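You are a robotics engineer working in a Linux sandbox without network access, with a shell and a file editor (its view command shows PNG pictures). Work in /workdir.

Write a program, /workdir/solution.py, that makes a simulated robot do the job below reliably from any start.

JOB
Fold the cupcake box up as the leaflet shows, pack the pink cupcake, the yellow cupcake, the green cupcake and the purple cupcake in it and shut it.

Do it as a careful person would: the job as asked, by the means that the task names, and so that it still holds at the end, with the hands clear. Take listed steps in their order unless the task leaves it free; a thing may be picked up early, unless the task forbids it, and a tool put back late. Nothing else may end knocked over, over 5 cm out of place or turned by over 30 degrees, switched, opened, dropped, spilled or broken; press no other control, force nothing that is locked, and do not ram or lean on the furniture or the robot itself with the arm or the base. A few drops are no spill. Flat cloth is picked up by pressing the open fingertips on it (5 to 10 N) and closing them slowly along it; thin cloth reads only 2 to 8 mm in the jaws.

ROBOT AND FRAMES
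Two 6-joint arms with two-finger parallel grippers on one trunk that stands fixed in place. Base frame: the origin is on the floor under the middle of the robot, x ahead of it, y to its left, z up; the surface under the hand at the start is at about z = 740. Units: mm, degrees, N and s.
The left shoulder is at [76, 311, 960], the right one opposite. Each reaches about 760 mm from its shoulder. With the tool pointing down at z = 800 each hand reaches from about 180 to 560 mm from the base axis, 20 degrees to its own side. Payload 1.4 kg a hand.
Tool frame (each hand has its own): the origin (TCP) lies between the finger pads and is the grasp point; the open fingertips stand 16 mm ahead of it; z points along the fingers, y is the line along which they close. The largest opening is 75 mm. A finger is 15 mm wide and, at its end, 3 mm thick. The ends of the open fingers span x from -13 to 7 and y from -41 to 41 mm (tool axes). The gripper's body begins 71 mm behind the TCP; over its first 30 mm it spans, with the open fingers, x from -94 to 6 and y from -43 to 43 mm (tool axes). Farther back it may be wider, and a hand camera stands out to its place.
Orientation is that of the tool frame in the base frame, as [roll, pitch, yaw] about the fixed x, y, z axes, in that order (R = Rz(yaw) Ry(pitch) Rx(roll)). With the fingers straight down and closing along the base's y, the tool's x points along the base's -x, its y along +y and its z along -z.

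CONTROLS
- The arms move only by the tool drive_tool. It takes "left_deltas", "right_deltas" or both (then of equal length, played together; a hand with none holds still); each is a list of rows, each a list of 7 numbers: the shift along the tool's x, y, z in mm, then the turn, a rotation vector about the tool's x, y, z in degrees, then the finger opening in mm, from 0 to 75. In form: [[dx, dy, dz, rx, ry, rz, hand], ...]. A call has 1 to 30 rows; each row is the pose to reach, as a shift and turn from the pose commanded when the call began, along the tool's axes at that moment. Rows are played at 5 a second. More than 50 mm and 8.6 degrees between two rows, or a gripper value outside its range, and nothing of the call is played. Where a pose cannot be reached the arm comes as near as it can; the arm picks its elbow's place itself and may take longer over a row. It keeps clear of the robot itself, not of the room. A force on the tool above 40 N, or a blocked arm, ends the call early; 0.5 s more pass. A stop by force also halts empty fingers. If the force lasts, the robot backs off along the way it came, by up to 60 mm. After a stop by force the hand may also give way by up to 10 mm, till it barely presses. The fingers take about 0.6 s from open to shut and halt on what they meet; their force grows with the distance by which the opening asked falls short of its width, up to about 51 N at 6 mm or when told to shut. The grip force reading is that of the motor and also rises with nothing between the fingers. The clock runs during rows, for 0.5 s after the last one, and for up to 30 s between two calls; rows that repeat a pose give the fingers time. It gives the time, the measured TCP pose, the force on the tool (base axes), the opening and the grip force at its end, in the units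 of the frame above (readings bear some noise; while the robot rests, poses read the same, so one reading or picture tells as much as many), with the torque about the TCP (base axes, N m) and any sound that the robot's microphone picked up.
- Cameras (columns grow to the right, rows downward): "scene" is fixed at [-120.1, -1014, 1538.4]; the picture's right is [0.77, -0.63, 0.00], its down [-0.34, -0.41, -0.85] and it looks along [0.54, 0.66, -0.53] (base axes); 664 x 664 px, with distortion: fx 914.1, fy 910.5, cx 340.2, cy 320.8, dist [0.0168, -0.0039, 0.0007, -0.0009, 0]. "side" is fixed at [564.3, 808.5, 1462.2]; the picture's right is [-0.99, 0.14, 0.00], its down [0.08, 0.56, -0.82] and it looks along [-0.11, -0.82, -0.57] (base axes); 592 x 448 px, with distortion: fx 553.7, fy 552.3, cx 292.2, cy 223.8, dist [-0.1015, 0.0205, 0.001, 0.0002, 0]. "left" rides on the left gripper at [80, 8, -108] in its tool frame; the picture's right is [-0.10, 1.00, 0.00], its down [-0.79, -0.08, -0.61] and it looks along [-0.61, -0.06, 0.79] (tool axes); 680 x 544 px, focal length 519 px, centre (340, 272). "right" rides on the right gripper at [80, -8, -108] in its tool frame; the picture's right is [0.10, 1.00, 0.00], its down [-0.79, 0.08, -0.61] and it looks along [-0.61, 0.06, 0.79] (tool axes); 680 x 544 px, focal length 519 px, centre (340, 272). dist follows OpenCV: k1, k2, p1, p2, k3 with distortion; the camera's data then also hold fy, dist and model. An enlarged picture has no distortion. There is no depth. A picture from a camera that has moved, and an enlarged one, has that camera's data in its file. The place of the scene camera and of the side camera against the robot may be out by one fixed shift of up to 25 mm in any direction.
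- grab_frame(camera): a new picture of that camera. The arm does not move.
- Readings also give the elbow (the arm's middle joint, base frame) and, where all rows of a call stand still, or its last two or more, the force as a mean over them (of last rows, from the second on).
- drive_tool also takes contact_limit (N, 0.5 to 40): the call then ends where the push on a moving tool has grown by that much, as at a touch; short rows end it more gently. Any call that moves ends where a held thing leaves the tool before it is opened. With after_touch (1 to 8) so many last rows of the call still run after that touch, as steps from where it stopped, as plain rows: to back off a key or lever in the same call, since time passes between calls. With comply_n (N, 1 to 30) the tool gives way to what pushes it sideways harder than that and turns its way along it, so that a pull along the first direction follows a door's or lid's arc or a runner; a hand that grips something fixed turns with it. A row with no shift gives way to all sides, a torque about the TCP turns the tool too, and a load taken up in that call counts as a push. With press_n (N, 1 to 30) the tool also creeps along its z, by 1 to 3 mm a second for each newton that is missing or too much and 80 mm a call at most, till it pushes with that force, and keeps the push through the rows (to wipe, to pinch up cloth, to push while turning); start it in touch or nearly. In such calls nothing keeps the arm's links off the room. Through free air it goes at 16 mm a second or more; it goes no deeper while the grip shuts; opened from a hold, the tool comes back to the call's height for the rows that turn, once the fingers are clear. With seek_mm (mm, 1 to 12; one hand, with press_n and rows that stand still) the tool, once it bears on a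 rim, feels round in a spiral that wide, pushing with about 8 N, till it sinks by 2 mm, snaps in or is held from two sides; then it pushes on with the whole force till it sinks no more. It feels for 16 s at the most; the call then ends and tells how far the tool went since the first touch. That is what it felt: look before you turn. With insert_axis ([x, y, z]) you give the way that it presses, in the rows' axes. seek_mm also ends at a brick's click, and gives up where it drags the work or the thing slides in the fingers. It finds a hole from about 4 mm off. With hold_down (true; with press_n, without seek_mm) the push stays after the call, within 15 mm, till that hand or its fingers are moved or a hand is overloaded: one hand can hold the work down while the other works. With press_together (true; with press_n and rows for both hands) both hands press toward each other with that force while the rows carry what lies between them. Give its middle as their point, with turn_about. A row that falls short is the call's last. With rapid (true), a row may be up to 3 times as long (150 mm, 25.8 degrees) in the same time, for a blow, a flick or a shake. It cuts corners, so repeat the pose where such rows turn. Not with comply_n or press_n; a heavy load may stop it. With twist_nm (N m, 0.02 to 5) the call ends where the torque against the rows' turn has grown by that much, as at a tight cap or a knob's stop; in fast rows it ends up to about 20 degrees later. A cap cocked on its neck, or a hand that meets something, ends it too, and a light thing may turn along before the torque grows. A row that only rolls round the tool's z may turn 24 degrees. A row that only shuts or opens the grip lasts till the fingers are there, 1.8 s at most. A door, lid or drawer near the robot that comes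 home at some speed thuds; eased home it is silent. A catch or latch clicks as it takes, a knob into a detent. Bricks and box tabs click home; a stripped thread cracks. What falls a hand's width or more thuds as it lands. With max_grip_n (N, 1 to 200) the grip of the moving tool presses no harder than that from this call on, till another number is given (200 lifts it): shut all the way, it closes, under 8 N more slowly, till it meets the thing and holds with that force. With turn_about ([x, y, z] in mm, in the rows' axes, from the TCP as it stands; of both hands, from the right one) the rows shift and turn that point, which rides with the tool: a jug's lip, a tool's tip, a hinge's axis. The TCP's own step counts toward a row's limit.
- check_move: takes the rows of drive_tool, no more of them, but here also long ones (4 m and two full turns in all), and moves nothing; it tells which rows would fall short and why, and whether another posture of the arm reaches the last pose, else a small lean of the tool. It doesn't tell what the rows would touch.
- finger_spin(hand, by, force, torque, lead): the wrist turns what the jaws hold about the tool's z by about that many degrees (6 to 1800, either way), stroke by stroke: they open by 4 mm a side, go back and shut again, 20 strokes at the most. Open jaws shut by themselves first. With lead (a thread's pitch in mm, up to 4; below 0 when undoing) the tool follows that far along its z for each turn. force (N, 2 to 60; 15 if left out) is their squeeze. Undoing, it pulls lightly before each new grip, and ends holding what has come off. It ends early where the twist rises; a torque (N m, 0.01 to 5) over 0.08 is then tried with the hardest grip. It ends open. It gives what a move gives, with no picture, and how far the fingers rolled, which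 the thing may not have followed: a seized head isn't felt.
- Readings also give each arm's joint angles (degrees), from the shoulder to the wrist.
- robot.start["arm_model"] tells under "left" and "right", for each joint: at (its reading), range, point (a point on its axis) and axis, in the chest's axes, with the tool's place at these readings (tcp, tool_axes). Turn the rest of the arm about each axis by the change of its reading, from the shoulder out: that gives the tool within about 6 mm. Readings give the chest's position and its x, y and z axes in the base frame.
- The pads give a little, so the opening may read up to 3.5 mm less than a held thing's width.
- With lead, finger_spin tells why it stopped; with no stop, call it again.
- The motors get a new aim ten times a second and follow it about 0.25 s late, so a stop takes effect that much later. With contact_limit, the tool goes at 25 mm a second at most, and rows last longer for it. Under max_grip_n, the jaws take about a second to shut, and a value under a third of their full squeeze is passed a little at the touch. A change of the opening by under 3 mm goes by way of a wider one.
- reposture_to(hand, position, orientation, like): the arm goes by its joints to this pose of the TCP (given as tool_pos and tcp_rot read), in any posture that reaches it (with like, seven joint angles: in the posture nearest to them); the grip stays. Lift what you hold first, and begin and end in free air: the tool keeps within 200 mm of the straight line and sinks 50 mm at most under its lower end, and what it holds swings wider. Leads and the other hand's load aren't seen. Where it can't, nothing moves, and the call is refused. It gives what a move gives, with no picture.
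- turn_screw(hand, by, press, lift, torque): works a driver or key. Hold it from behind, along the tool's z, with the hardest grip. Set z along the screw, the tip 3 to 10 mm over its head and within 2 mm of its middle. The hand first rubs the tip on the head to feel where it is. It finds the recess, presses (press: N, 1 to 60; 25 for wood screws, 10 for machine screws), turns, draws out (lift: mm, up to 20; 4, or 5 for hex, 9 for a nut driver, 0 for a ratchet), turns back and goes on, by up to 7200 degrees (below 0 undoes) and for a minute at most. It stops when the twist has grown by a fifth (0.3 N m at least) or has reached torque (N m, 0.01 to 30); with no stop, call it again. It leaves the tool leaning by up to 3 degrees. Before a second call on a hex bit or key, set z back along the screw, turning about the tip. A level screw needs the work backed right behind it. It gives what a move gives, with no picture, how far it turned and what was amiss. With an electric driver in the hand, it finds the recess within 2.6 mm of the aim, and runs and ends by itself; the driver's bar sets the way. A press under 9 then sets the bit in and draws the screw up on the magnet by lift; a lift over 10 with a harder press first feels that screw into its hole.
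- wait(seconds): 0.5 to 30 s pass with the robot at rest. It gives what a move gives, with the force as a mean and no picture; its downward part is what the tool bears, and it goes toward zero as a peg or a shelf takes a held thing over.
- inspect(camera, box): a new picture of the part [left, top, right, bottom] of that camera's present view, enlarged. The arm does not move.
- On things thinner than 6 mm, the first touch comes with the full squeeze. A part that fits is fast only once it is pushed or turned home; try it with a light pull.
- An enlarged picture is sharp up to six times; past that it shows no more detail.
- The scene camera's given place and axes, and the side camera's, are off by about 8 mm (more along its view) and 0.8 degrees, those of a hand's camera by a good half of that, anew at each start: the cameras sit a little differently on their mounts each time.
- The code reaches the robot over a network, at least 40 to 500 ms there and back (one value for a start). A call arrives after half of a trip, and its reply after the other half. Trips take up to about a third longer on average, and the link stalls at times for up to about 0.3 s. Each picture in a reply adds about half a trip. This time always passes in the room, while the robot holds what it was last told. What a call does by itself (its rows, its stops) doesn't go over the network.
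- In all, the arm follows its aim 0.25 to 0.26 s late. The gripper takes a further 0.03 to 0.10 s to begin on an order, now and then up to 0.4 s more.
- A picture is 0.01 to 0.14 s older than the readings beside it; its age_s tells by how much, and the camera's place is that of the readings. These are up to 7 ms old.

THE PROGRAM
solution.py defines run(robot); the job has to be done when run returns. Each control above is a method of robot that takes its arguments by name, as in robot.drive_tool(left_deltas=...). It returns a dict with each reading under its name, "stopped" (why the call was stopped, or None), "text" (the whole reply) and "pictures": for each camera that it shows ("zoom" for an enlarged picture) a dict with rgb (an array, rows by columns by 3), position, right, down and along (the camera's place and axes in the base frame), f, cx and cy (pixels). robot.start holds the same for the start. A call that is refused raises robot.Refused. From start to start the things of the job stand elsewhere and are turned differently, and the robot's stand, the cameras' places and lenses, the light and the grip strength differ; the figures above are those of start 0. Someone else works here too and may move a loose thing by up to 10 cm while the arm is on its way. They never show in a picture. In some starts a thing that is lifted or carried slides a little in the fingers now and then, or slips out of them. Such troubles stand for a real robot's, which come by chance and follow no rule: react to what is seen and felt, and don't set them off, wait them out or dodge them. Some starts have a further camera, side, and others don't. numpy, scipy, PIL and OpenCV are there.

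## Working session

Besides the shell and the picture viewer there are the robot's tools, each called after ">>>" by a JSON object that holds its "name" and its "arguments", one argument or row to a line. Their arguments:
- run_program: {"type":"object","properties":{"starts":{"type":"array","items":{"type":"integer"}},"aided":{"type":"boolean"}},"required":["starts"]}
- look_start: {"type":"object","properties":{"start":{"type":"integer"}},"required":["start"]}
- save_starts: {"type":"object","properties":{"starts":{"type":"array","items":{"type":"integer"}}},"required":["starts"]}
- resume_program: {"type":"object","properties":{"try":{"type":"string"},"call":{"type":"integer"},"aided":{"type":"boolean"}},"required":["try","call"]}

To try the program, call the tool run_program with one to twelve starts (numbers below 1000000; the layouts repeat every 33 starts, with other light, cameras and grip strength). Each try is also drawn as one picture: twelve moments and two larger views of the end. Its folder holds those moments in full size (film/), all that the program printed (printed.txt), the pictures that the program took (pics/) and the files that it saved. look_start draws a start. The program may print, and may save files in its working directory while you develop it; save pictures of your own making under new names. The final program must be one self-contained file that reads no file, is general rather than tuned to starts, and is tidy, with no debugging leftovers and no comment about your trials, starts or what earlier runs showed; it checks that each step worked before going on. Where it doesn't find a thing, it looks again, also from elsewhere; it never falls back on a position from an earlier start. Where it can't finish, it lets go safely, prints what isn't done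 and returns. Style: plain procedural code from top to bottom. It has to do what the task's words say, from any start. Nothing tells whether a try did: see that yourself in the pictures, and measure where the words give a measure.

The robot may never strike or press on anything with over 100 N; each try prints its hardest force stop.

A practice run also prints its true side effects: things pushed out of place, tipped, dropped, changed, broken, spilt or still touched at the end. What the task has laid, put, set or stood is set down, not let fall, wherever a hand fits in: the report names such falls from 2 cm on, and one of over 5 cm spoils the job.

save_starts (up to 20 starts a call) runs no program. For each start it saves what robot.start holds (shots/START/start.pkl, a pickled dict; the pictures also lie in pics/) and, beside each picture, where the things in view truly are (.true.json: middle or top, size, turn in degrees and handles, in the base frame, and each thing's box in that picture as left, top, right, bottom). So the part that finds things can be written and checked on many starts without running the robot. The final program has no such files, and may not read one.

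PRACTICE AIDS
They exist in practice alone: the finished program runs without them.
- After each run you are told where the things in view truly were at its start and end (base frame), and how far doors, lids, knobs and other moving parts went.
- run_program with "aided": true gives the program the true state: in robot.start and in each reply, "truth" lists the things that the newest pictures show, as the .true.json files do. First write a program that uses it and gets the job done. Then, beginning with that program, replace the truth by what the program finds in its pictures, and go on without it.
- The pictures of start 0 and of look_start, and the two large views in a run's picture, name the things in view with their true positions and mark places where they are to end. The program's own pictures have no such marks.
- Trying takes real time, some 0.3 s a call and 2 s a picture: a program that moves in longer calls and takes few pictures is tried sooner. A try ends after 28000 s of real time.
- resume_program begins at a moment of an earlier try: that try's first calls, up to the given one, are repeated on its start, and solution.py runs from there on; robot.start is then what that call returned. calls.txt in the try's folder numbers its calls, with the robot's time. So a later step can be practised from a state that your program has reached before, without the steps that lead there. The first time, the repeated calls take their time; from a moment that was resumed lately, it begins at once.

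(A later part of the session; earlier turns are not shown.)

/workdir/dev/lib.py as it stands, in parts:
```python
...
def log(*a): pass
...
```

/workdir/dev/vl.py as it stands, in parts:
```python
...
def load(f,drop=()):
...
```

```bash
cd /workdir && cat src/f_job.py
```

```text
# ---------------------------------------------------------------- the first look round

def calibration_poses(hand, place, count=6):
    """Poses, far apart in the joints, from which a hand's camera sees much of the blank's outline."""
    B = place_pose(place)
    outline = apply(B, np.vstack([points for name, (points, _) in EDGES.items() if name not in ("base", "back", "lid")]))[::5]
    poses = np.vstack([viewpoints(hand, apply(B, [0, y, 0]), d) for y in (-120, 0, 120, 240) for d in (300, 380, 480)])
    tips, balls = tip_of(poses), arm_balls(hand, joints_at(hand, poses))
    poses = poses[(tips[:, 2] > TABLE_Z + 110) & (tips[:, 1] * SIDE[hand] > -160) & (tips[:, 0] > 225) & (room_around(balls).min(-1) > 30.0)]
    C = poses @ ARM[hand]["mount"]
    local = np.einsum("nji,nkj->nki", C[:, :3, :3], outline[None] - C[:, None, :3, 3])
    u, v = (np.abs(local[..., 0]) / np.maximum(local[..., 2], 1.0), local[..., 1] / np.maximum(local[..., 2], 1.0))
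    shown = (u < 0.61) & (v > -0.49) & (v < 0.24) & ~((v > -0.19) & (u > 0.22) & (u < 0.52 + v))
    merit = np.minimum(shown.mean(1), 0.6) - (tip_of(poses)[:, 2] - TABLE_Z) / 1000.0
    poses = poses[np.argsort(-merit)[:(merit > merit.max() - 0.2).sum()]]
    q, chosen = joint_angles(hand, poses), [0]
    while len(chosen) < count:
        chosen.append(int(np.linalg.norm((q[:, None] - q[chosen]) * [1, 1, 1, 1, 1, 0.5], axis=-1).min(1).argmax()))
    return poses[sorted(chosen, key=lambda i: q[i, 5])]


def sight_blank(view, place):
    """The camera's pose in the blank's frame, or None if the blank does not fit this view."""
    found = find_blank([view], place, 110.0, place[2] + np.arange(-10, 11, 2))[0]
    fitted = dict(view)
    return inverse(place_pose(found)) @ fitted["C"] if fit_camera(fitted, found) else None


def spot_blank(robot):
    """Finds the flat blank, from other places if the first views do not show it. Returns the views."""
    views = []
    for target in (BOX["place"][:2], (450, -300), (450, 200), (600, 0)):
        for hand in SIDE:
            park(robot, hand, np.array([*target, TABLE_Z], float))
        views += [grab(robot, camera) for camera in CAMERAS]
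        BOX["place"], fit = find_blank(views)
        log("blank", BOX["place"], "%.2f" % fit)
        if fit > 0.45:
            return views
    raise Trouble("the flat box is not to be seen")


def survey(robot):
    """Finds the blank, the table and the cupcakes, and uses the blank to learn how the arms and cameras truly stand."""
    BOX["place"], BOX["angles"] = WORK * [1, 1, 0], dict.fromkeys(CREASES, 0.0)
    first = [view_of(picture, camera) for camera, picture in CAMERAS.items() if camera not in ARM]
    for _ in range(3):
        views = spot_blank(robot)
        map_table(first + views, BOX["place"])
        sightings, tips = {}, {}
        for hand in SIDE:
            own = []
            for T in calibration_poses(hand, BOX["place"]):
                try:
                    travel(robot, hand, step(T, OPEN))
                except Trouble as trouble:
                    print("While looking round,", trouble)
                own.append(grab(robot, hand))
            park(robot, hand)
            ARM[hand]["fingers"], tips[hand] = find_fingers(own)
            views += own
            for view in views:
                if view["camera"] == hand and tips[hand] is not None:
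                    view["seen"] &= ~ARM[hand]["fingers"]
            sightings[hand] = [(view, C) for view in own for C in [sight_blank(view, BOX["place"])] if C is not None]
        log("sightings", [len(own) for own in sightings.values()])
        fixed = [view for view in views if view["camera"] not in ARM]
        again = [grab(robot, view["camera"]) for view in first]
        if way_length(find_blank(fixed)[0], find_blank(again)[0]) < 25.0 and min(map(len, sightings.values())) >= 3:
            break
    else:
        raise Trouble("the cameras could not be matched to the flat box")
    BOX["place"] = calibrate(sightings, tips, BOX["place"])
    for camera in {view["camera"] for view in first}:
        view = enlarge(robot, camera, surroundings(60.0))
        C = view and sight_blank(view, BOX["place"])
        log(camera, C is not None)
        if C is not None:
            FIXED[camera] = place_pose(BOX["place"]) @ C @ inverse(view["given"])
    views += first + again
    for view in views:
        view["C"] = true_camera(view["camera"], view["given"])
    map_table(views, BOX["place"])
    for colour in FROSTING:
        spot = find_cake(views, colour)
        if spot is None:
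            spot_cake(robot, colour)
        else:
            CAKES[colour] = spot
    map_table(views, BOX["place"])


# ---------------------------------------------------------------- the job

TILT = 55.0
UNDER_TRAY = [(x, y, 0) for x in (-70, 70) for y in (-90, 75)]
UPRIGHT = 87.0  # a side wall that leans out more holds its ears too high for the front wall to roll over them


def let_go(robot):
    """Opens each hand that is at work and draws it back along its fingers."""
    for hand in SIDE:
        if ARM[hand]["watches"] is None:
            T, opening = tool_pose(hand), min(OPEN, jaw_gap(hand) + 20.0)
            try:
                drive(robot, hand, [step(T, opening)], rest=3, max_grip_n=200)
                drive(robot, hand, [step(raised(hand, T @ shift(-UP * 60.0), 0.0), opening)], 0.3)
            except Trouble as trouble:
                print("While letting go,", trouble)


def persist(robot, tries, done, act, *arguments):
    """Acts, and looks at the result, till it is as it should be."""
    BOX["shunned"] = []
    for _ in range(tries):
        if done():
            return
        try:
            act(robot, *arguments)
        except Trouble as trouble:
            print("Trying again:", trouble); log("TROUBLE", trouble); say("state", "left", "right")
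            BOX["shunned"].append(BOX["goal"])
            doubt_all()
            let_go(robot)
        look(robot)
    if not done():
        raise Trouble("it did not work in %d tries" % tries)


def bring(robot, make, *arguments, resting=((-60, 0, 0), (60, 0, 0)), then=(), states=(), suits=()):
    """Moves the box to where a task, and if it can be those that follow it, are easy. Returns the task."""
    log("==", make.__name__, arguments, "t%.0f" % D.get("t", 0))
    for _ in range(4):
        task = make(*arguments); began = _time.time()
        needs = [off_the_robot(box_state(), *states)]
        way = best_place([*then, task], np.array(resting), [*needs, *suits])[1]
        if way is None and (then or suits):
            way = best_place([task], np.array(resting), needs)[1]
        log("   place", BOX["place"].round(), "->", way is not None and np.round(way).tolist(), "%.1fs" % (_time.time() - began))
        if way is None:
            raise Trouble("there is no room to work on the box")
        BOX["goal"] = way[-1] if way else BOX["place"]
        for goal in way:
            carry(robot, goal, 5.0)
        task = make(*arguments)
        if not way or best_way([stacked(motions) for motions in task], place_pose(BOX["place"]), SIDE)[0] > 0.0:
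            return task
    raise Trouble("the box does not go where it should")


def across(name, *distances):
    return [PANELS[name]["crease"] + PANELS[name]["out"] * distance for distance in distances]


def at_angle(angle, make, name, *arguments):
    """The task as it will be when this panel stands at the angle."""
    now, BOX["angles"][name] = BOX["angles"][name], angle
    task = make(name, *arguments)
    BOX["angles"][name] = now
    return task


def raise_flap(robot, name):
    """The next step in standing a flap up: its crease is broken, then it is folded up, then it is folded over."""
    angle, top = BOX["angles"][name], 95.0 if name == "flap" else 104.0
    missed, BOX["forked"] = BOX["forked"] == name and angle < 16.0, None
    if angle < 9.0 or missed:
        by_wall = bool(walls_to_hold())
        task = bring(robot, tilt_task if by_wall else lever_task, name, TILT, resting=across(name, 0, 30),
                     then=[at_angle(18.0, fold_task, name, top)], states=tipped(name, TILT))
        perform(robot, task, 2.0, 0.5 if by_wall else 0.25, early=by_wall)
        expect(name, 18.0)
    elif angle < 45.0:
        task, BOX["forked"] = bring(robot, fold_task, name, top, resting=across(name, -10, 10)), name
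        perform(robot, task, 0.0 if name == "flap" else 5.0, feel=angle < 25.0)
        expect(name, 44.0 if name == "flap" else 58.0)
    else:
        over = 155.0 if name in SIDES and name not in BOX["squeezed"] else 172.0
        perform(robot, bring(robot, squeeze_task, name, over, resting=across(name, -45, 0)), 10.0, 0.3)
        BOX["squeezed"].append(name)
        expect(name, rest_after(over) + 4.0)


def turn_ear(robot, name):
    perform(robot, bring(robot, ear_task, name, 155.0), 10.0)
    expect(name, 92.0)


def roll_front(robot):
    """The next step in closing the front: its crease is broken, it is rolled over the ears, and its tabs are pressed home."""
    angles = BOX["angles"]
    if angles["front"] < 5.0:
        perform(robot, bring(robot, tilt_task, "front", 28.5, resting=across("front", 0, 30), states=tipped("front", 28.5)), 2.0, early=True)
        expect("front", 13.0)
    elif angles["front"] < 75.0:
        perform(robot, bring(robot, roll_task), 0.0, 0.3, feel=angles["front"] < 15.0)
        for name, angle in (("front", 90.0), ("rim", 75.0), ("inner", 105.0)):
            expect(name, angle)
    elif BOX.pop("unseated", False):
        perform(robot, bring(robot, seat_task))
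    else:
        perform(robot, bring(robot, rim_task, -76.0, 25.0), 1.0)
        BOX["latched"], BOX["unseated"] = BOX["clicks"] > 0, True
        for name in ("front", "rim", "inner"):
            expect(name, 90.0)
        if BOX["latched"]:
            BOX["held"] = {"front", "rim", "inner", "left front ear", "right front ear"}
            BOX["angles"].update(dict.fromkeys(BOX["held"], 90.0))


def ready_lid(robot):
    """The next step in easing the lid: the back wall's crease is broken, and then the lid's."""
    if BOX["angles"]["back"] < 8.0:
        perform(robot, bring(robot, raise_task, 50.0, states=[box_state(back=25.0), box_state(back=50.0)]), 2.0)
        expect("back", 15.0)
    else:
        perform(robot, bring(robot, bend_task, states=[box_state(back=angle) for angle in (25.0, 40.0, 55.0)]), 3.0, 0.3)
        expect("back", 41.0)
        expect("lid", 10.0)


def pack_next(robot):
    """Puts the first cupcake that is not yet packed into a free place in the tray, or a later one that is in its way."""
    slots = apply(place_pose(BOX["place"]), SLOTS)
    gaps = np.linalg.norm((slots[:, None] - list(CAKES.values()))[..., :2], axis=-1).min(1)
    goal = slots[gaps.clip(max=44.0).argmax()]
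    left_out = [colour for colour in FROSTING if not packed(colour)]
    transfer(robot, max(left_out, key=lambda colour: min(-1.5, best_transfer(CAKES[colour], goal, other_cakes(colour))[0])), goal)


def close_lid(robot):
    if BOX["angles"]["lid"] < 80.0:
        BOX["pressed"] = False
        shut_lid(robot, bring(robot, shut_task, resting=UNDER_TRAY))
        for name, angle in (("back", 88.0), ("lid", 92.0), ("flap", 86.0)):
            expect(name, angle)
    else:
        perform(robot, bring(robot, rim_task, -71.0, 8.0), 1.0)
        BOX["pressed"] = True


def move_aside(robot, colour):
    spot = spot_aside(colour); log("aside", colour, CAKES[colour], spot)
    if spot is not None:
        transfer(robot, colour, spot)
    BOX["aside"].add(colour)


def make_room(robot):
    for colour in sorted(CAKES, key=lambda colour: -CAKES[colour][1]):
        try:
            persist(robot, 3, lambda: colour in BOX["aside"], move_aside, colour)
        except Trouble as trouble:
            print("The %s cupcake stays where it is:" % colour, trouble); log("TROUBLE stays", colour)


def stands(name, best, least):
    """Whether a panel is at the best angle or, if squeezing it again and again does not get it there, at the least."""
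    return BOX["angles"][name] >= max(least, best - max(0, BOX["squeezed"].count(name) - 2))


def leaning_sides():
    """The side walls that are not yet upright; one that has been may sag a little."""
    BOX["upright"] |= {name for name in SIDES if stands(name, UPRIGHT, UPRIGHT - 3.0)}
    return [name for name in SIDES if name not in BOX["upright"] or BOX["angles"][name] < UPRIGHT - 4.0]


def raise_side(robot):
    """The next step in standing the side walls up: one is raised far enough to lift the box by, then the other is done."""
    low, high = sorted(SIDES, key=BOX["angles"].get)
    if BOX["angles"][high] < 9.0:
        name = max(SIDES, key=lambda name: best_place([lever_task(name, TILT)], np.array(across(name, 0, 30)), [off_the_robot(*tipped(name, TILT))])[0])
    elif BOX["angles"][low] < 45.0:
        name = high if BOX["angles"][high] < 45.0 else low
    else:
        name = min(leaning_sides(), key=lambda name: cost_of(squeeze_task(name, 155.0)))
    raise_flap(robot, name)


def fold_sides(robot):
    persist(robot, 22, lambda: not leaning_sides(), raise_side)


def fold_ears(robot):
    ears = list(EARS)
    while ears:
        ears.sort(key=lambda name: cost_of(ear_task(name, 155.0)))
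        name = ears.pop(0)
        persist(robot, 6, lambda: BOX["angles"][name] >= 85.0, turn_ear, name)


def fold_front(robot):
    persist(robot, 8, lambda: BOX.get("latched"), roll_front)


def work_on_lid(robot):
    """The next step in readying the lid. The wings are folded over last, so that nothing bends them back again."""
    angles = BOX["angles"]
    flat = [name for name in WINGS if angles[name] < 45.0]
    leaning = [name for name in WINGS if not stands(name, 92.5 if angles["back"] < 8.0 else 89.5, 89.5)]
    ears = [name for name in EARS if "back" in name and angles[name] < 82.0 and angles["back"] < 8.0]
    if flat:
        raise_flap(robot, min(flat, key=lambda name: (angles[name] < 9.0, cost_of(tilt_task(name, TILT)))))
    elif angles["flap"] < 35.0:
        raise_flap(robot, "flap")
    elif ears:
        turn_ear(robot, ears[0])
    elif leaning:
        raise_flap(robot, min(leaning, key=lambda name: cost_of(squeeze_task(name, 172.0))))
    else:
        ready_lid(robot)


def fold_lid(robot):
    persist(robot, 24, lambda: BOX["angles"]["back"] > 28.0 and min(map(BOX["angles"].get, WINGS)) >= 89.5, work_on_lid)


def ready_tray(robot):
    bring(robot, shut_task, resting=UNDER_TRAY, suits=[suits_packing])
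    BOX["loading"] = True


def pack_cakes(robot):
    persist(robot, 4, lambda: BOX["loading"], ready_tray)
    persist(robot, 10, lambda: all(map(packed, FROSTING)), pack_next)


def shut_box(robot):
    """Shuts the lid. It stays down only if its flap is tucked in behind the front wall."""
    CAKES.clear()
    persist(robot, 5, lambda: BOX.get("pressed") and BOX["angles"]["lid"] > 80.0, close_lid)


STAGES = [("find the box and the cupcakes", survey), ("make room", make_room), ("fold the sides up", fold_sides),
          ("turn the ears in", fold_ears), ("roll the front wall", fold_front), ("fold the lid's wings and flap", fold_lid),
          ("pack the cupcakes", pack_cakes), ("shut the box", shut_box)]
```

```bash
cd /workdir && cat ss.sh sl.sh; ls runs | tail -15; grep -n "look n3[3-9]\|look n4\|^==\|^work\|^alone\|^near\|^hold\|way\|^left\|TROUBLE\|FAILED\|slip" runs/094_start12/log.txt | awk -F: '$1>0' | tail -90 | cut -c1-200
```

```text
#!/bin/bash
# short log: ss.sh run from-mark
cd /workdir; ./sl.sh $1 400 | sed -n "/MARK ${2:-1}/,\$p" | python3 -c "
import sys,re
skip=False
for l in sys.stdin:
    l=l.rstrip()
    if l.startswith(' place'): skip='[[' in l; print(' >'+l.split('->')[1].rsplit(' ',1)[0],end=''); continue
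    if l.startswith('=='): print(); print(l[3:].replace('_task','').replace(chr(39),''),end=''); pend=[]; continue
    if l.startswith(' carried'): pend=[]; print(' c'+l[8:].split(' for')[0],end=''); continue
    if l.startswith(('TROUBLE','FAILED','MARK')): print(' !'+l[:70],end=''); continue
    m=re.findall(r'\b[a-zA-Z]+=-?\d+',l)
    if l.startswith(' felt'): print(l,end='')
    if m and l.startswith(('work','left','look','alone','over','tuck','press')): print(' '+l[0]+l[3]+':'+','.join(m),end='')
print()"
#!/bin/bash
# sl.sh run [width]
cd /workdir; cat runs/$1/log.txt | sed 's/\.0\b//g; s/\. / /g; s/\.\]/]/g; s/  */ /g; s/, /,/g; s/\[ /[/g; s/-0\b\([] ]\)/0\1/g' | cut -c1-${2:-170}
091_start16
092_start16
093_start16
094_start10
094_start12
094_start13
094_start15
094_start17
094_start19
094_start34
094_start35
094_start38
094_start49
094_start6
094_start8
271:== roll_task () t1292
273:   way left [4, 141] margin 14
274:hold t1303 r [  5. 172.   5.] e [ 3.  1. -2.] F [ -2.  -2. -16.] w0 box(365,-132,742,-178 t0) B=0 
275:near t1312 l [  1. -84.  64.] e [ 1. -2.  0.] F [-1.  1. -1.] w75 
276:work t1317 l [  2. -57.  39.] e [ 1.  5. 10.] F [-1.  5. -4.] w43 r [  5. 171.   5.] e [ 3.  1. -2.] F [ -3.  -2. -16.] w0 box(365,-133,741,-178 t0) F=90 T=40 I=82 lfe=91 
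277:left t1317 l [  2. -57.  39.] e [ 1.  5. 10.] F [-1.  5. -4.] w43 
279:TROUBLE an arm was held up: stopped in row 6 (left hand): the held thing left the tool; the commanded pose is now the measured one
284:look n37 c535 T~21(30) I~78(70)  t1349 
285:== roll_task () t1349
287:   way left [0] margin 16
288:near t1369 l [ 80. -35.  37.] e [ 1. -3.  2.] F [-3.  3. -1.] w39 
290:work t1372 l [ 73. -37.  36.] e [-2.  5.  1.] F [ 1. -1. -1.] w2 box(399,-79,742,-179 t0) 
291:left t1374 l [ 78. -59.  78.] e [ 2.  0. -3.] F [-2.  0.  0.] w40 box(399,-78,741,-179 t0) rs=90 
292:look n38 c550 T~21(30) I~78(70)  t1386 
294:   way left [4, 116] margin 15
295:hold t1397 r [  2. 169.   4.] e [ 2. -1. -2.] F [ -1.  -1. -15.] w0 box(399,-79,742,-179 t0) 
296:near t1404 l [  2. -86.  64.] e [ 2. -2.  2.] F [ 1. -0.  0.] w75 
297:work t1410 l [  4. -60.  37.] e [3. 4. 7.] F [-0.  4. -3.] w45 r [  1. 169.   4.] e [ 1.  1. -2.] F [  1.  -2. -12.] w0 box(399,-81,741,-179 t0) F=82 T=-0 I=121 lfe=91 
298:left t1410 l [  4. -60.  37.] e [3. 4. 7.] F [-0.  4. -3.] w45 
299:alone t1419 l [ -0. -70.  34.] e [-3. 29. 15.] F [-1. -2. -6.] w45 box(401,-114,741,180 t0) T=2 
300:alone t1421 l [ -1. -69.  34.] e [-6. 26. 11.] F [-1. -1. -4.] w44 box(404,-96,741,-179 t0) T=-4 I=128 
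301:alone t1425 l [  0. -68.  31.] e [-7. 22. 15.] F [-2. -1. -4.] w44 box(405,-91,741,-180 t0) T=10 I=118 
302:alone t1428 l [  5. -78.  89.] e [ 1. -1. -5.] F [-1. -1.  1.] w75 box(403,-97,741,-179 t0) F=52 T=18 I=74 
303:look n39 c567  t1433 
304:== roll_task () t1433
306:   way left [0] margin 16
307:near t1448 l [ 79. -34.  38.] e [1. 0. 3.] F [ 0. -0. -1.] w40 
309:work t1451 l [ 73. -36.  37.] e [-3.  6.  2.] F [ 1. -3. -0.] w2 box(399,-79,742,-179 t0) 
310:left t1453 l [ 76. -61.  79.] e [-0. -1. -3.] F [-1.  0.  1.] w40 box(399,-79,741,-179 t0) rs=90 
311:look n40 c577 T~22(18)  t1456 
313:   way left [4, 115] margin 15
314:hold t1468 r [ -0. 172.   4.] e [-0.  1. -2.] F [ -2.  -2. -14.] w0 box(399,-79,742,-179 t0) 
315:near t1475 l [  1. -85.  62.] e [ 1. -0.  1.] F [-1.  0.  0.] w75 
316:work t1481 l [  3. -59.  38.] e [2. 5. 8.] F [-1.  5. -2.] w42 r [  1. 171.   4.] e [-0.  2. -2.] F [ -0.  -2. -15.] w0 box(400,-81,741,-179 t0) F=90 T=34 I=89 
317:left t1481 l [  3. -59.  38.] e [2. 5. 8.] F [-1.  5. -2.] w42 
318:alone t1491 l [ -0. -74.  40.] e [-6. 31. 20.] F [-1. -1. -7.] w42 box(403,-121,741,180 t0) F=81 T=24 I=104 lfe=89 lbe=86 
319:alone t1493 l [  1. -81.  27.] e [-2. 13.  5.] F [-0. -1. -4.] w8 box(400,-96,746,-180 t3) F=91 T=57 I=123 
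320:alone t1496 l [  1. -80.  27.] e [-3. 12. 11.] F [-1.  1. -3.] w9 box(401,-94,744,-180 t2) T=60 I=119 
321:alone t1500 l [  4. -74.  88.] e [ 1. -1. -6.] F [-0. -1.  0.] w74 box(401,-94,741,180 t0) F=52 T=24 I=74 
322:look n41 c594 T~29(24)  t1504 
323:== roll_task () t1504
325:   way left [0] margin 16
326:near t1520 l [ 79. -35.  36.] e [ 1. -1.  1.] F [-0.  0. -0.] w40 
328:work t1523 l [ 73. -37.  36.] e [-3.  5.  1.] F [-1. -1. -2.] w2 box(400,-80,742,-179 t1) 
329:left t1524 l [ 79. -60.  79.] e [ 1. -0. -3.] F [ 0. -1.  1.] w40 box(400,-79,741,-179 t0) rs=90 
330:look n42 c604 T~29(24) I~70(74)  t1527 
332:   way left [4, 115] margin 15
333:hold t1538 r [  2. 169.   3.] e [ 2. -2. -2.] F [ -2.  -1. -16.] w0 box(399,-79,742,-179 t0) 
334:near t1546 l [  0. -86.  62.] e [ 1. -2.  1.] F [-1.  0. -0.] w75 
335:work t1552 l [  3. -58.  37.] e [3. 5. 7.] F [-1.  5. -4.] w42 r [  3. 169.   3.] e [ 2. -1. -2.] F [ -0.  -1. -17.] w0 box(400,-80,741,-179 t0) rfe=91 F=90 T=35 I=90 lfe=91 
336:left t1552 l [  3. -58.  37.] e [3. 5. 7.] F [-1.  5. -4.] w42 
337:alone t1561 l [  6. -66.   6.] e [ 10.   3. -14.] F [-1. -0. -1.] w42 box(394,-86,741,180 t0) rfe=89 rbe=85 F=85 I=102 lfe=89 
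338:alone t1563 l [  6. -79.  10.] e [  9.  -5. -12.] F [ 0. -1.  1.] w8 box(395,-76,745,-180 t0) F=91 T=57 I=122 
339:alone t1567 l [  7. -78.   8.] e [ 6. -4. -7.] F [0. 0. 1.] w9 box(399,-76,743,180 t1) T=60 I=120 
340:alone t1570 l [  7. -72.  88.] e [ 2. -1. -5.] F [ 0.  0. -0.] w75 box(402,-92,741,179 t0) F=52 T=24 I=75 
341:look n43 c621 F~47(52) T~32(24)  t1575 
342:== roll_task () t1575
344:   way left [0] margin 16
345:near t1586 l [ 80. -34.  37.] e [ 2. -1.  2.] F [-0. -0. -1.] w40 
347:work t1589 l [ 73. -37.  36.] e [-3.  4.  1.] F [-1. -0. -2.] w2 box(399,-78,742,-179 t0) 
348:left t1590 l [ 77. -60.  77.] e [ 1. -1. -4.] F [ 0. -1. -0.] w40 box(399,-78,741,-179 t0) rs=90 
349:look n44 c631 F~48(52) T~32(24) I~71(75)  t1593 
351:   way left [4, 113] margin 15
352:hold t1605 r [  2. 170.   3.] e [ 1. -0. -2.] F [ -2.  -1. -17.] w0 box(399,-78,742,-179 t0) 
353:near t1612 l [  1. -87.  61.] e [ 1. -1.  1.] F [-0. -0.  0.] w75 
354:work t1618 l [  5. -58.  38.] e [4. 4. 8.] F [-4.  9. -5.] w42 r [ -1. 171.   3.] e [ 1.  0. -2.] F [ -1.  -1. -15.] w0 box(399,-78,741,-180 t0) rfe=91 F=90 T=34 I=89 lfe=91 
355:left t1618 l [  5. -58.  38.] e [4. 4. 8.] F [-4.  9. -5.] w42 
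356:alone t1627 l [  6. -66.   8.] e [  8.   5. -12.] F [ 0. -1. -1.] w41 box(395,-86,741,179 t0) rfe=89 F=85 T=32 I=104 lfe=89 
357:alone t1629 l [  7. -66.  11.] e [ 10.  -5. -12.] F [ 1. -0.  1.] w34 box(394,-62,745,179 t1) F=89 T=2 I=139 
358:alone t1633 l [  9. -66.   8.] e [ 8. -4. -7.] F [-0.  0.  1.] w34 box(397,-62,743,179 t1) T=30 I=118 
360:slip t1634 l [  8. -71.  10.] e [0. 0. 0.] F [ 0.  0. -0.] w25 box(400,-68,742,180 t1) T=41 
361:alone t1637 l [  5. -74.  89.] e [ 0. -3. -5.] F [1. 2. 1.] w75 box(402,-91,741,179 t0) F=52 T=24 I=79 
364:look n45 c651 T~33(24) I~71(79)  t1643 
365:== roll_task () t1643
367:   way left [0] margin 16
368:near t1658 l [ 79. -34.  37.] e [ 0. -0.  2.] F [-1.  0. -1.] w40 
370:work t1661 l [ 73. -35.  37.] e [-2.  4.  2.] F [ 0. -1.  0.] w2 box(399,-76,742,-179 t0) 
371:left t1662 l [ 78. -59.  77.] e [ 1. -2. -4.] F [ 1. -1.  1.] w40 box(399,-76,741,-179 t0) rs=90 
372:look n46 c661 T~34(24) I~71(79)  t1666 
374:   way left [4, 112] margin 15
375:hold t1677 r [  5. 170.   4.] e [ 4. -1. -2.] F [ -1.  -2. -15.] w0 box(399,-76,742,-179 t0) 
376:near t1685 l [  1. -87.  62.] e [ 1. -1.  2.] F [ 0.  1. -1.] w75 
377:work t1691 l [  5. -58.  37.] e [4. 5. 8.] F [-1.  5. -3.] w42 r [  2. 170.   3.] e [ 3.  0. -2.] F [ -2.  -2. -15.] w0 box(399,-77,741,-180 t0) F=90 T=32 I=92 
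378:left t1691 l [  5. -58.  37.] e [4. 5. 8.] F [-1.  5. -3.] w42 
379:alone t1700 l [  1. -73.  39.] e [-6. 30. 20.] F [-1. -1. -8.] w42 box(403,-117,741,179 t0) F=82 T=22 I=107 
380:alone t1702 l [  2. -82.  29.] e [-5. 13.  6.] F [ 0. -2. -3.] w8 box(405,-93,746,180 t3) F=91 T=56 I=123 
381:alone t1706 l [  2. -80.  26.] e [-6. 13. 10.] F [-1.  0. -3.] w9 box(405,-92,745,180 t3) T=60 I=119 
382:alone t1710 l [  7. -74.  90.] e [ 2. -2. -4.] F [ 0. -0.  1.] w75 box(403,-90,741,180 t0) F=52 T=24 I=79 
383:look n47 c678 T~31(24) I~73(79)  t1714 
384:FAILED roll the front wall it did not work in 8 tries
```

```bash
cd /workdir && sed -n 245,270p runs/094_start12/log.txt | cut -c1-220; for s in 6 8 10 13 17 19 34 35 38 49; do echo "--- $s"; awk '/== roll_task/{n++} n>=1 && /^(near|work|alone|look|TROUBLE|slip)/{print} /== rim_task/{if(n>=1)exit}' runs/094_start$s/log.txt | grep -v "rs=\|w39\|w40 *$" | tail -8 | sed 's/ r \[.*\] w0//; s/  */ /g' | cut -c1-170; done
```

```text
   way right [8, 5] margin 5
hold t1189 l [ -44. -114.   -0.] e [ 1. -4. -5.] F [ -1.   3. -16.] w0 box(362,-108,742,-163 t0) 
near t1194 r [76. 37. 37.] e [-2.  2.  2.] F [ 0. -1. -1.] w40 
take t1195 r [79. 37. 36.] e [3. 2. 1.] F [-3. -2. -1.] w2 box(363,-108,742,-163 t0) rs=92 
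work t1198 r [79. 15. 94.] e [3. 3. 2.] F [-3. -2.  0.] w2 l [ -43. -102.    0.] e [ 1. -4. -5.] F [ -2.   4. -16.] w0 box(359,-96,785,-163 t32) F=32 
left t1208 r [83. 59. 79.] e [ 2.  0. -3.] F [-1.  1.  0.] w40 box(366,-102,741,-163 t0) rs=90 F=15 
look n34 c481  t1218 
== roll_task () t1218
   place [ 366. -110. -165.] -> [[360.0, -120.0, -180.0]] 6.6s
   way left [0] margin 16
near t1230 l [ 78. -38.  38.] e [-0. -3.  3.] F [-1.  2. -0.] w40 
take t1232 l [ 75. -36.  39.] e [ 0. -1.  4.] F [-1.  1.  1.] w2 box(365,-104,742,-164 t0) rs=92 
work t1234 l [ 74. -38.  38.] e [-1.  1.  3.] F [-0.  1. -2.] w2 box(361,-116,742,-178 t0) 
left t1235 l [ 75. -57.  81.] e [-1.  0. -1.] F [-1.  0.  1.] w40 box(361,-116,741,-178 t0) rs=90 
look n35 c491  t1238 
   carried 1 [ 360. -124. -179.] for [ 360. -120. -180.]
   way left [2, 301] margin 13
hold t1250 r [33. 30.  5.] e [ 2.  1. -2.] F [ -0.  -2. -16.] w0 
near t1259 l [   4. -176.   13.] e [ 1. -3.  1.] F [-1.  1.  0.] w0 
work t1264 l [  0. -62.  41.] e [-1.  3.  5.] F [ 2. -1. -3.] w61 r [33. 30.  5.] e [ 2.  1. -2.] F [  0.  -0. -15.] w0 F=88 T=75 I=12 
left t1264 l [  0. -62.  41.] e [-1.  3.  5.] F [ 2. -1. -3.] w61 
alone t1278 l [  5. -66.   6.] e [  3.  -4. -12.] F [-0.  0. -1.] w44 box(362,-115,742,-178 t0) F=82 T=19 I=109 
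alone t1280 l [  3. -66.  10.] e [  5.  -4. -11.] F [ 1. -1.  0.] w42 box(357,-101,744,-178 t1) T=0 I=126 B=2 
alone t1282 l [  4. -65.  11.] e [ 3. -2. -3.] F [-1.  0.  1.] w44 box(360,-102,744,-178 t2) T=14 I=113 
alone t1286 l [  5. -76.  87.] e [ 1. -1. -5.] F [ 0. -1. -0.] w75 box(365,-132,741,-178 t0) F=49 T=20 I=70 lfe=89 
look n36 c510 F~54(49) T~53(20) I~59(70)  t1292 
--- 6
look n35 c468 t1240 
near t1266 
work t1272 F=88 T=82 I=12 
alone t1286 r [ -6. -60. 12.] e [-9. -3. -8.] F [ 1. 2. -3.] w42 box(433,-55,741,-2 t0) T=97 I=43 
alone t1288 r [ -4. -78. 16.] e [-8. -2. -7.] F [ 1. -1. 1.] w8 box(432,-51,746,-2 t1) F=90 T=74 I=106 
alone t1292 r [ -5. -78. 11.] e [-7. -2. -4.] F [-0. -0. -0.] w9 box(433,-51,742,-2 t0) 
alone t1296 r [ 1. -58. 89.] e [-1. -1. -5.] F [-1. 1. 1.] w74 box(433,-51,741,-2 t0) T=78 I=102 
look n36 c489 F~82(90) T~57(78) I~89(102) rfe~85(90) t1301 
--- 8
look n35 c450 t1213 L=-2 
near t1234 l [ 2. -176. 8.] e [ 0. -2. -0.] F [-1. 1. -1.] w0 
work t1240 l [ 1. -65. 40.] e [0. 0. 3.] F [ 1. -0. -3.] w60 I=11 T=77 F=90 lfe=90 
alone t1253 l [ 8. -64. 7.] e [ 8. -7. -13.] F [-1. 1. -2.] w42 box(391,-124,741,179 t0) I=48 T=92 F=88 rfe=90 
alone t1255 l [ 5. -82. 11.] e [ 7. -6. -12.] F [1. 1. 1.] w8 box(390,-128,745,180 t2) I=108 T=72 F=90 B=2 
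alone t1258 l [ 5. -80. 8.] e [ 6. -5. -7.] F [0. 0. 1.] w9 box(391,-128,743,180 t1) I=105 T=75 
alone t1262 l [ 2. -58. 88.] e [ 1. -2. -6.] F [0. 0. 1.] w75 box(392,-128,741,179 t0) I=102 T=77 
look n36 c469 I~82(102) t1267 
--- 10
near t1254 
work t1258 F=90 I=15 T=69 
alone t1273 r [ -1. -64. 7.] e [-10. -7. -12.] F [ 1. 1. -2.] w42 box(440,-28,741,-1 t0) I=43 T=97 
alone t1275 r [ 1. -81. 14.] e [-7. -4. -8.] F [ 0. -1. 1.] w8 box(442,-22,746,-2 t1) I=106 T=74 
alone t1278 r [ 0. -81. 10.] e [-6. -3. -6.] F [ 2. 1. -0.] w9 box(443,-22,743,-1 t1) I=104 T=76 
alone t1282 r [ 4. -59. 88.] e [-1. -1. -6.] F [-0. -0. 0.] w75 box(444,-23,741,-1 t0) I=102 
look n35 c497 T~70(78) I~73(102) rfe~85(90) t1287 
--- 13
look n35 c470 T~85(54) I~102(62) t1370 
near t1394 l [ 0. -84. 62.] e [ 2. -2. 1.] F [-0. 0. -1.] w75 box(402,-41,742,-178 t0) 
work t1400 l [ 2. -58. 37.] e [1. 6. 8.] F [-0. 7. -2.] w45 box(404,-45,742,-178 t0) F=90 T=57 I=64 
alone t1412 l [ -2. -74. 41.] e [-7. 34. 21.] F [-2. -1. -8.] w42 box(408,-88,741,-179 t0) F=80 T=36 I=91 
alone t1414 l [ -0. -82. 29.] e [-5. 14. 7.] F [ 0. -1. -4.] w8 box(409,-61,746,-178 t3) F=90 T=70 B=-3 I=110 L=-2 
alone t1418 l [ -1. -82. 28.] e [-6. 14. 12.] F [-0. -1. -3.] w9 box(409,-60,745,-178 t3) T=81 I=100 
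alone t1422 l [ 7. -77. 90.] e [ 2. -1. -4.] F [ 0. -0. 1.] w75 box(409,-60,741,-178 t0) B=0 L=-0 
look n36 c486 T~73(80) I~82(99) t1426 
--- 17
look n34 c476 t1364 
near t1391 
work t1396 F=90 T=75 I=12 
alone t1413 r [ -8. -62. 13.] e [-9. -3. -7.] F [ 0. 0. -3.] w42 box(404,-88,741,0 t0) rfe=90 T=97 B=3 I=42 
alone t1416 r [ -7. -81. 17.] e [-7. -1. -6.] F [0. 0. 1.] w8 box(405,-82,745,0 t1) T=77 I=104 
alone t1419 r [ -7. -80. 13.] e [-7. -2. -2.] F [ 1. -0. 0.] w9 box(405,-84,742,0 t0) T=79 I=101 
alone t1423 r [ -3. -58. 90.] e [-3. -1. -4.] F [0. 1. 0.] w75 box(405,-86,741,0 t0) 
look n35 c496 T~51(80) t1429 
--- 19
near t1363 l [ 1. -178. 12.] e [ 0. -4. -0.] F [1. 1. 0.] w0 F=17 
work t1368 l [ 3. -67. 38.] e [ 2. -2. 0.] F [-1. 1. -4.] w60 I=11 F=90 T=81 
alone t1385 l [ 9. -84. 15.] e [ 7. -5. -8.] F [ 1. -0. 1.] w9 box(402,7,747,-180 t1) I=105 F=90 B=1 T=76 
alone t1389 l [ 10. -83. 12.] e [ 5. -3. -4.] F [ 0. -1. 1.] w9 box(405,6,744,180 t1) I=102 T=78 
alone t1393 l [ 7. -61. 90.] e [ 2. -2. -3.] F [-1. -0. 1.] w75 box(405,8,741,-180 t0) I=101 
look n40 c498 T~53(78) I~105(101) lfe~86(90) t1398 
--- 34
work t2143 l [ 78. -37. 38.] e [-2. 6. 3.] F [ 3. -5. -1.] w2 box(435,-136,742,178 t0) 
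look n61 c754 F~44(48) t2148 
near t2169 l [ 2. -90. 60.] e [ 1. -1. 2.] F [-2. 2. -1.] w75 box(435,-135,742,178 t0) 
work t2174 l [ 0. -60. 42.] e [-1. 4. 12.] F [-1. 8. -2.] w44 box(435,-136,741,178 t0) F=90 
alone t2186 l [ 0. -82. 21.] e [ 2. 6. -2.] F [ 1. -1. -1.] w8 box(432,-145,743,178 t1) rbe=89 F=90 lbe=86 T=68 I=112 
alone t2190 l [ -0. -83. 20.] e [0. 5. 4.] F [ 1. -0. -1.] w9 box(433,-144,742,178 t0) T=74 I=106 
alone t2194 l [ 0. -70. 89.] e [ 1. -2. -4.] F [-1. 1. 0.] w74 box(433,-143,742,178 t0) I=104 
look n62 c772 I~78(104) rfe~82(90) t2199 
--- 35
look n35 c481 t1254 
near t1277 l [ 1. -178. 8.] e [ 1. -2. 1.] F [-2. 1. -0.] w0 
work t1282 l [ 0. -64. 43.] e [-0. 2. 6.] F [-0. 2. -4.] w60 F=90 T=70 I=15 
alone t1295 l [ 7. -64. 9.] e [ 8. -5. -11.] F [-0. 1. -2.] w42 box(404,-110,741,-180 t0) F=88 T=97 I=44 
alone t1297 l [ 6. -81. 12.] e [ 8. -3. -11.] F [0. 0. 2.] w8 box(401,-114,744,179 t1) F=90 T=71 I=109 
alone t1301 l [ 5. -81. 10.] e [ 6. -3. -6.] F [ 0. -1. -0.] w9 box(402,-114,743,179 t1) T=75 I=105 
alone t1305 l [ -1. -60. 89.] e [ 1. -2. -5.] F [-0. 0. 1.] w75 box(402,-113,741,179 t0) I=102 
look n36 c501 T~71(76) I~77(102) t1309 
--- 38
near t1263 l [ -4. -179. 15.] e [-1. -1. 2.] F [-1. 2. 1.] w0 
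work t1268 l [ -1. -65. 42.] e [1. 4. 4.] F [-0. -1. -3.] w60 F=90 T=72 I=12 
alone t1282 l [ 5. -64. 13.] e [ 7. -5. -7.] F [ 0. 1. -2.] w42 box(382,-24,741,180 t0) F=88 T=97 I=43 
alone t1284 l [ 3. -82. 15.] e [ 7. -2. -8.] F [ 0. -0. 1.] w8 box(381,-30,743,180 t0) F=90 T=72 I=108 
alone t1287 l [ 2. -82. 14.] e [ 4. -2. -2.] F [ 0. -0. 0.] w9 box(383,-30,743,180 t1) T=76 I=104 
alone t1291 l [ -0. -61. 91.] e [ 1. -1. -3.] F [0. 1. 0.] w75 box(383,-30,742,180 t0) I=102 
look n38 c513 T~52(77) I~94(102) t1295 
--- 49
near t1384 l [ -2. -176. 11.] e [-0. -1. -0.] F [-1. 1. -1.] w0 box(339,-30,741,179 t0) 
work t1389 l [ -2. -63. 42.] e [-0. 4. 6.] F [-1. 0. -3.] w60 F=90 T=68 I=13 
alone t1401 l [ 1. -64. 13.] e [ 2. -4. -5.] F [-0. 1. -2.] w42 box(339,-25,741,179 t0) F=88 T=97 I=44 
alone t1403 l [ -0. -81. 18.] e [ 3. -2. -3.] F [-0. -0. 1.] w8 box(337,-30,745,179 t0) T=75 I=105 
alone t1406 l [ -0. -81. 14.] e [ 2. -3. 0.] F [-1. 0. 0.] w9 box(338,-28,742,179 t0) T=79 I=102 
alone t1410 l [ -2. -60. 88.] e [ 0. -2. -4.] F [-1. 0. 1.] w75 box(338,-28,741,179 t0) 
look n44 c588 T~53(79) I~93(100) rfe~86(90) lfe~85(90) t1414 
```

```bash
cd /workdir && cat dev/lib.py | head -40; cat > dev/rl.py <<'EOF'
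import pickle,re,sys,glob
for run in sorted(glob.glob('runs/089_*'))+sorted(glob.glob('runs/094_*')):
    L=open(run+'/log.txt').read().split('\n')
    idx=[i for i,l in enumerate(L) if l.startswith('== roll_task')]
    if not idx: continue
    i=idx[0]
    while not L[i].startswith('hold'): i+=1
    j=i
    while not L[j].startswith('look'): j-=1
    n=int(L[j].split()[1][1:])
    d=pickle.load(open(run+'/look%03d.pkl'%n,'rb'))
    a={k:t['now'] for k,t in d['TH'].items() if 'now' in t}
    s=''
    k=i
    while not L[k].startswith('look'):
        if L[k].startswith(('work','alone')): s+=' | '+' '.join(re.findall(r'\b[FTI]=-?\d+',L[k]))+' '+re.search(r'w\d+',L[k][8:])[0]
        k+=1
    print(run[5:],'ls %.0f rs %.0f le %.0f re %.0f'%tuple(a[x] for x in ('left side','right side','left front ear','right front ear')),L[i-1].split('margin')[0].strip(),s)
EOF
python dev/rl.py
```

```text
import glob, pickle, json, sys, time
exec(''.join(open(f).read() for f in sorted(glob.glob('/workdir/src/[a-f]*.py'))))
np.set_printoptions(precision=1, suppress=True, linewidth=220)
def log(*a): pass
D={}
class R: pass
def start(s):
    r=R(); r.start=pickle.load(open(f'/workdir/shots/{s}/start.pkl','rb')); CAST.clear(); start_arms(r)
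    truth={}
    for f in glob.glob(f'/workdir/shots/{s}/pics/*.true.json'):
        for t in json.load(open(f))['things']: truth[t['name']]=t
    return r,truth
def save(name,ims,cols):
    h=max(i.shape[0] for i in ims); w=max(i.shape[1] for i in ims)
    out=np.zeros((h*((len(ims)+cols-1)//cols),w*cols,3),np.uint8)
    for k,i in enumerate(ims): out[k//cols*h:k//cols*h+i.shape[0],k%cols*w:k%cols*w+i.shape[1]]=np.clip(i,0,255) if i.ndim==3 else np.clip(i,0,255)[...,None]
    cv2.imwrite(name,out[...,::-1])
089_start0 ls 88 rs 92 le 91 re 90 way left [4, 289]  | F=90 T=71 I=18 w58 | T=97 I=43 w42 | T=78 I=102 w9 |  w9 | I=100 w75
089_start14 ls 92 rs 88 le 90 re 91 way right [3, 63]  | F=90 T=71 I=20 w60 | F=88 T=97 I=44 w42 | T=72 I=108 w8 | T=76 I=104 w9 | I=102 w75
089_start16 ls 89 rs 88 le 90 re 90 way right [3, 66]  | F=90 T=82 I=11 w60
089_start18 ls 89 rs 92 le 88 re 90 way right [5, 291]  | F=90 T=76 I=12 w61 | T=98 I=43 w42 | T=70 I=110 w9 | T=73 I=107 w9 | T=76 I=103 w75
089_start4 ls 92 rs 91 le 90 re 90 way left [4, 285]  | I=14 T=68 F=90 w60 | I=44 T=97 F=88 w42 | I=109 T=71 w8 |  w8 | I=103 T=76 w75
089_start7 ls 90 rs 88 le 90 re 91 way right [5, 67]  | F=89 T=77 I=11 w60
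089_start9 ls 91 rs 90 le 90 re 90 way right [3, 67]  | F=89 T=80 I=11 w61 | T=97 I=43 w42 | T=74 I=107 w9 |  w9 | T=77 I=102 w75
094_start10 ls 90 rs 92 le 91 re 90 way right [5, 143]  | F=90 I=15 T=69 w61 | I=43 T=97 w42 | I=106 T=74 w8 | I=104 T=76 w9 | I=102 w75
094_start12 ls 90 rs 90 le 90 re 89 way left [2, 301]  | F=88 T=75 I=12 w61 | F=82 T=19 I=109 w44 | T=0 I=126 w42 | T=14 I=113 w44 | F=49 T=20 I=70 w75
094_start13 ls 92 rs 92 le 90 re 89 way left [2, 297]  | F=89 T=73 I=16 w60 | T=95 I=46 w42 | T=67 I=113 w8 | T=71 I=109 w9 | F=52 T=54 I=62 w75
094_start17 ls 90 rs 88 le 90 re 91 way right [5, 195]  | F=90 T=75 I=12 w60 | T=97 I=42 w42 | T=77 I=104 w8 | T=79 I=101 w9 |  w75
094_start19 ls 91 rs 88 le 90 re 90 way left [4, 64]  | I=11 F=90 T=81 w60 | I=42 F=88 T=96 w43 | I=105 F=90 T=76 w9 | I=102 T=78 w9 | I=101 w75
094_start34 ls 91 rs 91 le 90 re 91 way left [4, 195]  | F=90 T=72 I=12 w60 | T=97 I=43 w42 | T=67 I=113 w8 | T=69 I=111 w9 | F=52 T=55 I=63 w75
094_start35 ls 92 rs 90 le 90 re 90 way left [4, 295]  | F=90 T=70 I=15 w60 | F=88 T=97 I=44 w42 | F=90 T=71 I=109 w8 | T=75 I=105 w9 | I=102 w75
094_start38 ls 88 rs 89 le 90 re 90 way left [4, 66]  | F=90 T=72 I=12 w60 | F=88 T=97 I=43 w42 | F=90 T=72 I=108 w8 | T=76 I=104 w9 | I=102 w75
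094_start49 ls 89 rs 90 le 90 re 90 way left [2, 290]  | F=90 T=68 I=13 w60 | F=88 T=97 I=44 w42 | T=75 I=105 w8 | T=79 I=102 w9 |  w75
094_start6 ls 89 rs 92 le 91 re 90 way right [5, 65]  | F=88 T=82 I=12 w60 | T=97 I=43 w42 | F=90 T=74 I=106 w8 |  w9 | T=78 I=102 w74
094_start8 ls 91 rs 92 le 89 re 92 way left [4, 289]  | I=11 T=77 F=90 w60 | I=48 T=92 F=88 w42 | I=108 T=72 F=90 w8 | I=105 T=75 w9 | I=102 T=77 w75
```

```bash
cd /workdir && ./sl.sh 094_start49 200 | sed -n 1,75p; ./sl.sh 094_start49 200 | tail -32
```

```text
blank [328 -216 -56] 0.74
sightings [6,5]
side True
scene True
place [323.3 -205 -57.2] true [340 -202 -57] {'pi': [-1,-3],'ye': [-1,-1],'gr': [2,0],'pu': [-2,-4]}
left [0.1 0 0.8 2.3 -0.8 -1 ] [6.1 8.1 -2.9]
right [-0.1 0.6 -0.2 4.8 2.2 -1.7] [13.3 -4 -5.7]
MARK 0 call 40 t80 {'drive_tool': (20,35),'grab_frame': (18,23),'inspect': (2,4)} cpu 20
aside pink [663.7 136.7 740 ] [540 280 740]
 transfer pink [663.7 136.7 740 ] [540 280 740] left 44 margin 12
 miss [0.5 0.7 0 ]
at t103 l [-103 474 18] e [-1 1 3] F [1 2 -1] w75 box(340,-202,741,-57 t0) pi(680,144,761 t0) ye(366,39,761 t0) gr(558,85,761 t0) pu(708,2,761 t0) 
grip t108 l [-103 473 16] e [-2 0 1] F [0 0 0] w41 
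over t109 l [-105 471 17] e [-4 -2 -10] F [0 1 0] w41 pi(676,144,762 t1) 
over t113 l [-290 444 21] e [-1 -1 -5] F [0 0 0] w41 pi(552,279,768 t1) 
over t114 l [-290 443 26] e [-1 -1 -4] F [0 -2 1] w41 pi(552,279,772 t0) 
down t117 l [-292 442 14] e [-3 -2 -1] F [0 0 -3] w41 pi(551,281,762 t1) 
 set,miss [-3.9 -0.7 0 ]
look n3 c59 t124 
aside green [544.2 81 740 ] [560 200 740]
 transfer green [544.2 81 740 ] [560 200 740] left 24 margin 12
 miss [-1.8 1.8 0 ]
at t138 l [-121 341 14] e [0 1 4] F [1 0 -1] w75 
grip t143 l [-123 340 10] e [-1 0 1] F [0 0 1] w42 
over t144 l [-126 338 18] e [-4 -2 -9] F [0 0 0] w42 gr(554,86,769 t1) 
over t147 l [-212 417 23] e [-1 -2 -3] F [-1 0 0] w42 gr(572,200,774 t0) 
over t148 l [-212 417 22] e [-1 -1 -2] F [-1 1 1] w42 
down t151 l [-214 415 9] e [-3 -3 0] F [-1 1 -3] w42 gr(570,201,762 t0) 
 set,miss [-2.2 -1.3 0 ]
look n5 c78 t158 
aside yellow [348.7 35 740 ] [480 220 740]
 transfer yellow [348.7 35 740 ] [480 220 740] left 0 margin 12
 miss [1.4 5 0 ]
at t171 l [-191 157 12] e [0 -1 2] F [0 1 -1] w75 
grip t176 l [-192 158 11] e [-1 0 1] F [0 0 -1] w41 
over t177 l [-194 158 24] e [-3 0 -5] F [0 0 1] w41 ye(364,42,774 t1) 
over t182 l [-275 365 25] e [-1 0 -1] F [0 1 0] w41 ye(493,222,776 t0) 
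over t183 l [-274 364 25] e [-1 0 0] F [1 1 0] w41 
down t186 l [-275 362 11] e [-1 -3 1] F [0 0 -4] w41 ye(491,221,762 t1) 
 set,miss [-2.6 1.5 0 ]
look n7 c97 t193 
aside purple [690.2 -5.6 740 ] [540 120 740]
 transfer purple [690.2 -5.6 740 ] [540 120 740] right 50 margin 3
 miss [0.1 -0.2 0 ]
at t209 r [34 422 23] e [2 3 8] F [0 2 0] w75 
grip t216 r [32 418 15] e [0 -1 0] F [1 3 0] w0 pu(717,6,761 t0) 
 spotted [699.4 -0.4 740 ]
TROUBLE the cupcake is not in the hand
state t226 l [-502 290 368] e [1 -1 -4] F [-1 0 1] w75 r [162 -71 373] e [2 -3 2] F [-1 -1 0] w75 
look n9 c119 t231 
aside purple [699.4 -0.4 740 ] [640 180 740]
 transfer purple [699.4 -0.4 740 ] [640 180 740] left 53 margin -2
 miss [-0.2 -0.3 0 ]
 ODD ['stopped in row 5 (left hand): the force on the tool passed its limit at 40 N (the readings are from after the stop); the commanded pose is now the measured one']
TROUBLE an arm was held up: stopped in row 5 (left hand): the force on the tool passed its limit at 40 N (the readings are from after the stop); the commanded pose is now the measured one
state t244 l [41 435 49] e [0 0 0] F [3 4 -2] w75 r [81 -88 325] e [0 0 0] F [-1 0 0] w75 
anchor t252 l [-405 228 267] e [0 0 0] F [-1 -2 -3] w75 
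anchor t253 r [81 -88 325] e [0 0 0] F [0 0 0] w75 
look n11 c132 T~4(-0) I~-5(-0) t253 
aside purple [699.4 -0.4 740 ] [640 180 740]
 transfer purple [699.4 -0.4 740 ] [640 180 740] left 53 margin -2
 miss [-0.3 -0.4 0 ]
 ODD ['stopped in row 5 (left hand): the force on the tool passed its limit at 40 N (the readings are from after the stop); the commanded pose is now the measured one']
TROUBLE an arm was held up: stopped in row 5 (left hand): the force on the tool passed its limit at 40 N (the readings are from after the stop); the commanded pose is now the measured one
state t267 l [35 433 30] e [0 0 0] F [1 0 0] w75 r [81 -88 325] e [0 0 0] F [0 1 0] w75 
anchor t275 l [-405 227 267] e [0 0 -1] F [0 -1 -2] w75 
anchor t276 r [81 -88 325] e [0 0 0] F [-1 0 0] w75 
look n13 c145 T~4(-0) I~-6(-0) t276 
TROUBLE stays purple
MARK 1 call 145 t276 {'drive_tool': (84,129),'grab_frame': (43,44),'inspect': (14,15),'reposture_to': (4,1)} cpu 55
== lever_task ('left side',55) t276
 place [323 -203 -57] -> [[400,-80,-75]] 1.4s
 way left [160,31] margin 7
hold t302 r [106 -111 3] e [2 -2 -1] F [0 -1 -5] w0 box(340,-202,742,-57 t0) 
near t309 l [-108 110 4] e [-2 -1 -1] F [1 1 -5] w0 box(340,-202,741,-57 t0) 
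TROUBLE the purple cupcake is out of reach
state t2235 l [149 -87 300] e [1 -1 -3] F [0 0 0] w74 r [24 324 336] e [0 1 0] F [1 0 0] w75 
 fit q0.83 ['right wing'] moved 1
look n74 c944 t2257 
 transfer purple [733.7 9.7 740 ] [387.2 84.5 743 ] left 0 margin -6
TROUBLE the purple cupcake is out of reach
state t2257 l [149 -86 302] e [1 0 -1] F [0 0 1] w74 r [26 323 337] e [2 0 1] F [-2 0 -2] w75 
 fit q0.85 ['right wing'] moved 0
look n75 c956 t2278 
 transfer purple [733.7 9.7 740 ] [387.3 84.5 743 ] left 0 margin -6
TROUBLE the purple cupcake is out of reach
state t2278 l [148 -88 302] e [0 -2 -1] F [-1 -1 1] w74 r [25 323 339] e [1 0 2] F [-1 0 0] w75 
 fit q0.86 ['right wing'] moved 1
look n76 c968 t2300 
 transfer purple [733.7 9.7 740 ] [387.3 84.5 743 ] left 0 margin -6
TROUBLE the purple cupcake is out of reach
state t2300 l [147 -85 302] e [0 1 -1] F [-1 0 0] w74 r [27 324 336] e [3 1 0] F [-2 1 -1] w75 
 fit q0.86 ['right wing'] moved 0
look n77 c980 t2321 
 transfer purple [733.7 9.7 740 ] [387.3 84.5 743 ] left 0 margin -6
TROUBLE the purple cupcake is out of reach
state t2321 l [147 -88 302] e [-1 -2 -1] F [0 0 0] w74 r [25 324 338] e [2 0 1] F [-1 0 -1] w75 
 fit q0.86 ['right back ear','right wing'] moved 0
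look n78 c992 t2342 
 transfer purple [733.7 9.7 740 ] [387.2 84.6 743 ] left 0 margin -6
TROUBLE the purple cupcake is out of reach
state t2342 l [139 -93 295] e [-6 -1 0] F [-1 0 0] w74 r [-70 253 292] e [0 0 -2] F [-1 -2 3] w75 
 fit q0.86 ['right wing'] moved 0
look n79 c1004 t2363 
FAILED pack the cupcakes it did not work in 10 tries
end t2363 l [146 -88 301] e [-2 -2 -2] F [-1 0 0] w74 r [24 324 339] e [1 0 2] F [-1 0 -1] w75 
MARK end call 1004 t2363 {'drive_tool': (626,1329),'grab_frame': (194,156),'inspect': (154,132),'reposture_to': (6,2),'wait': (24,128)} cpu 420
```

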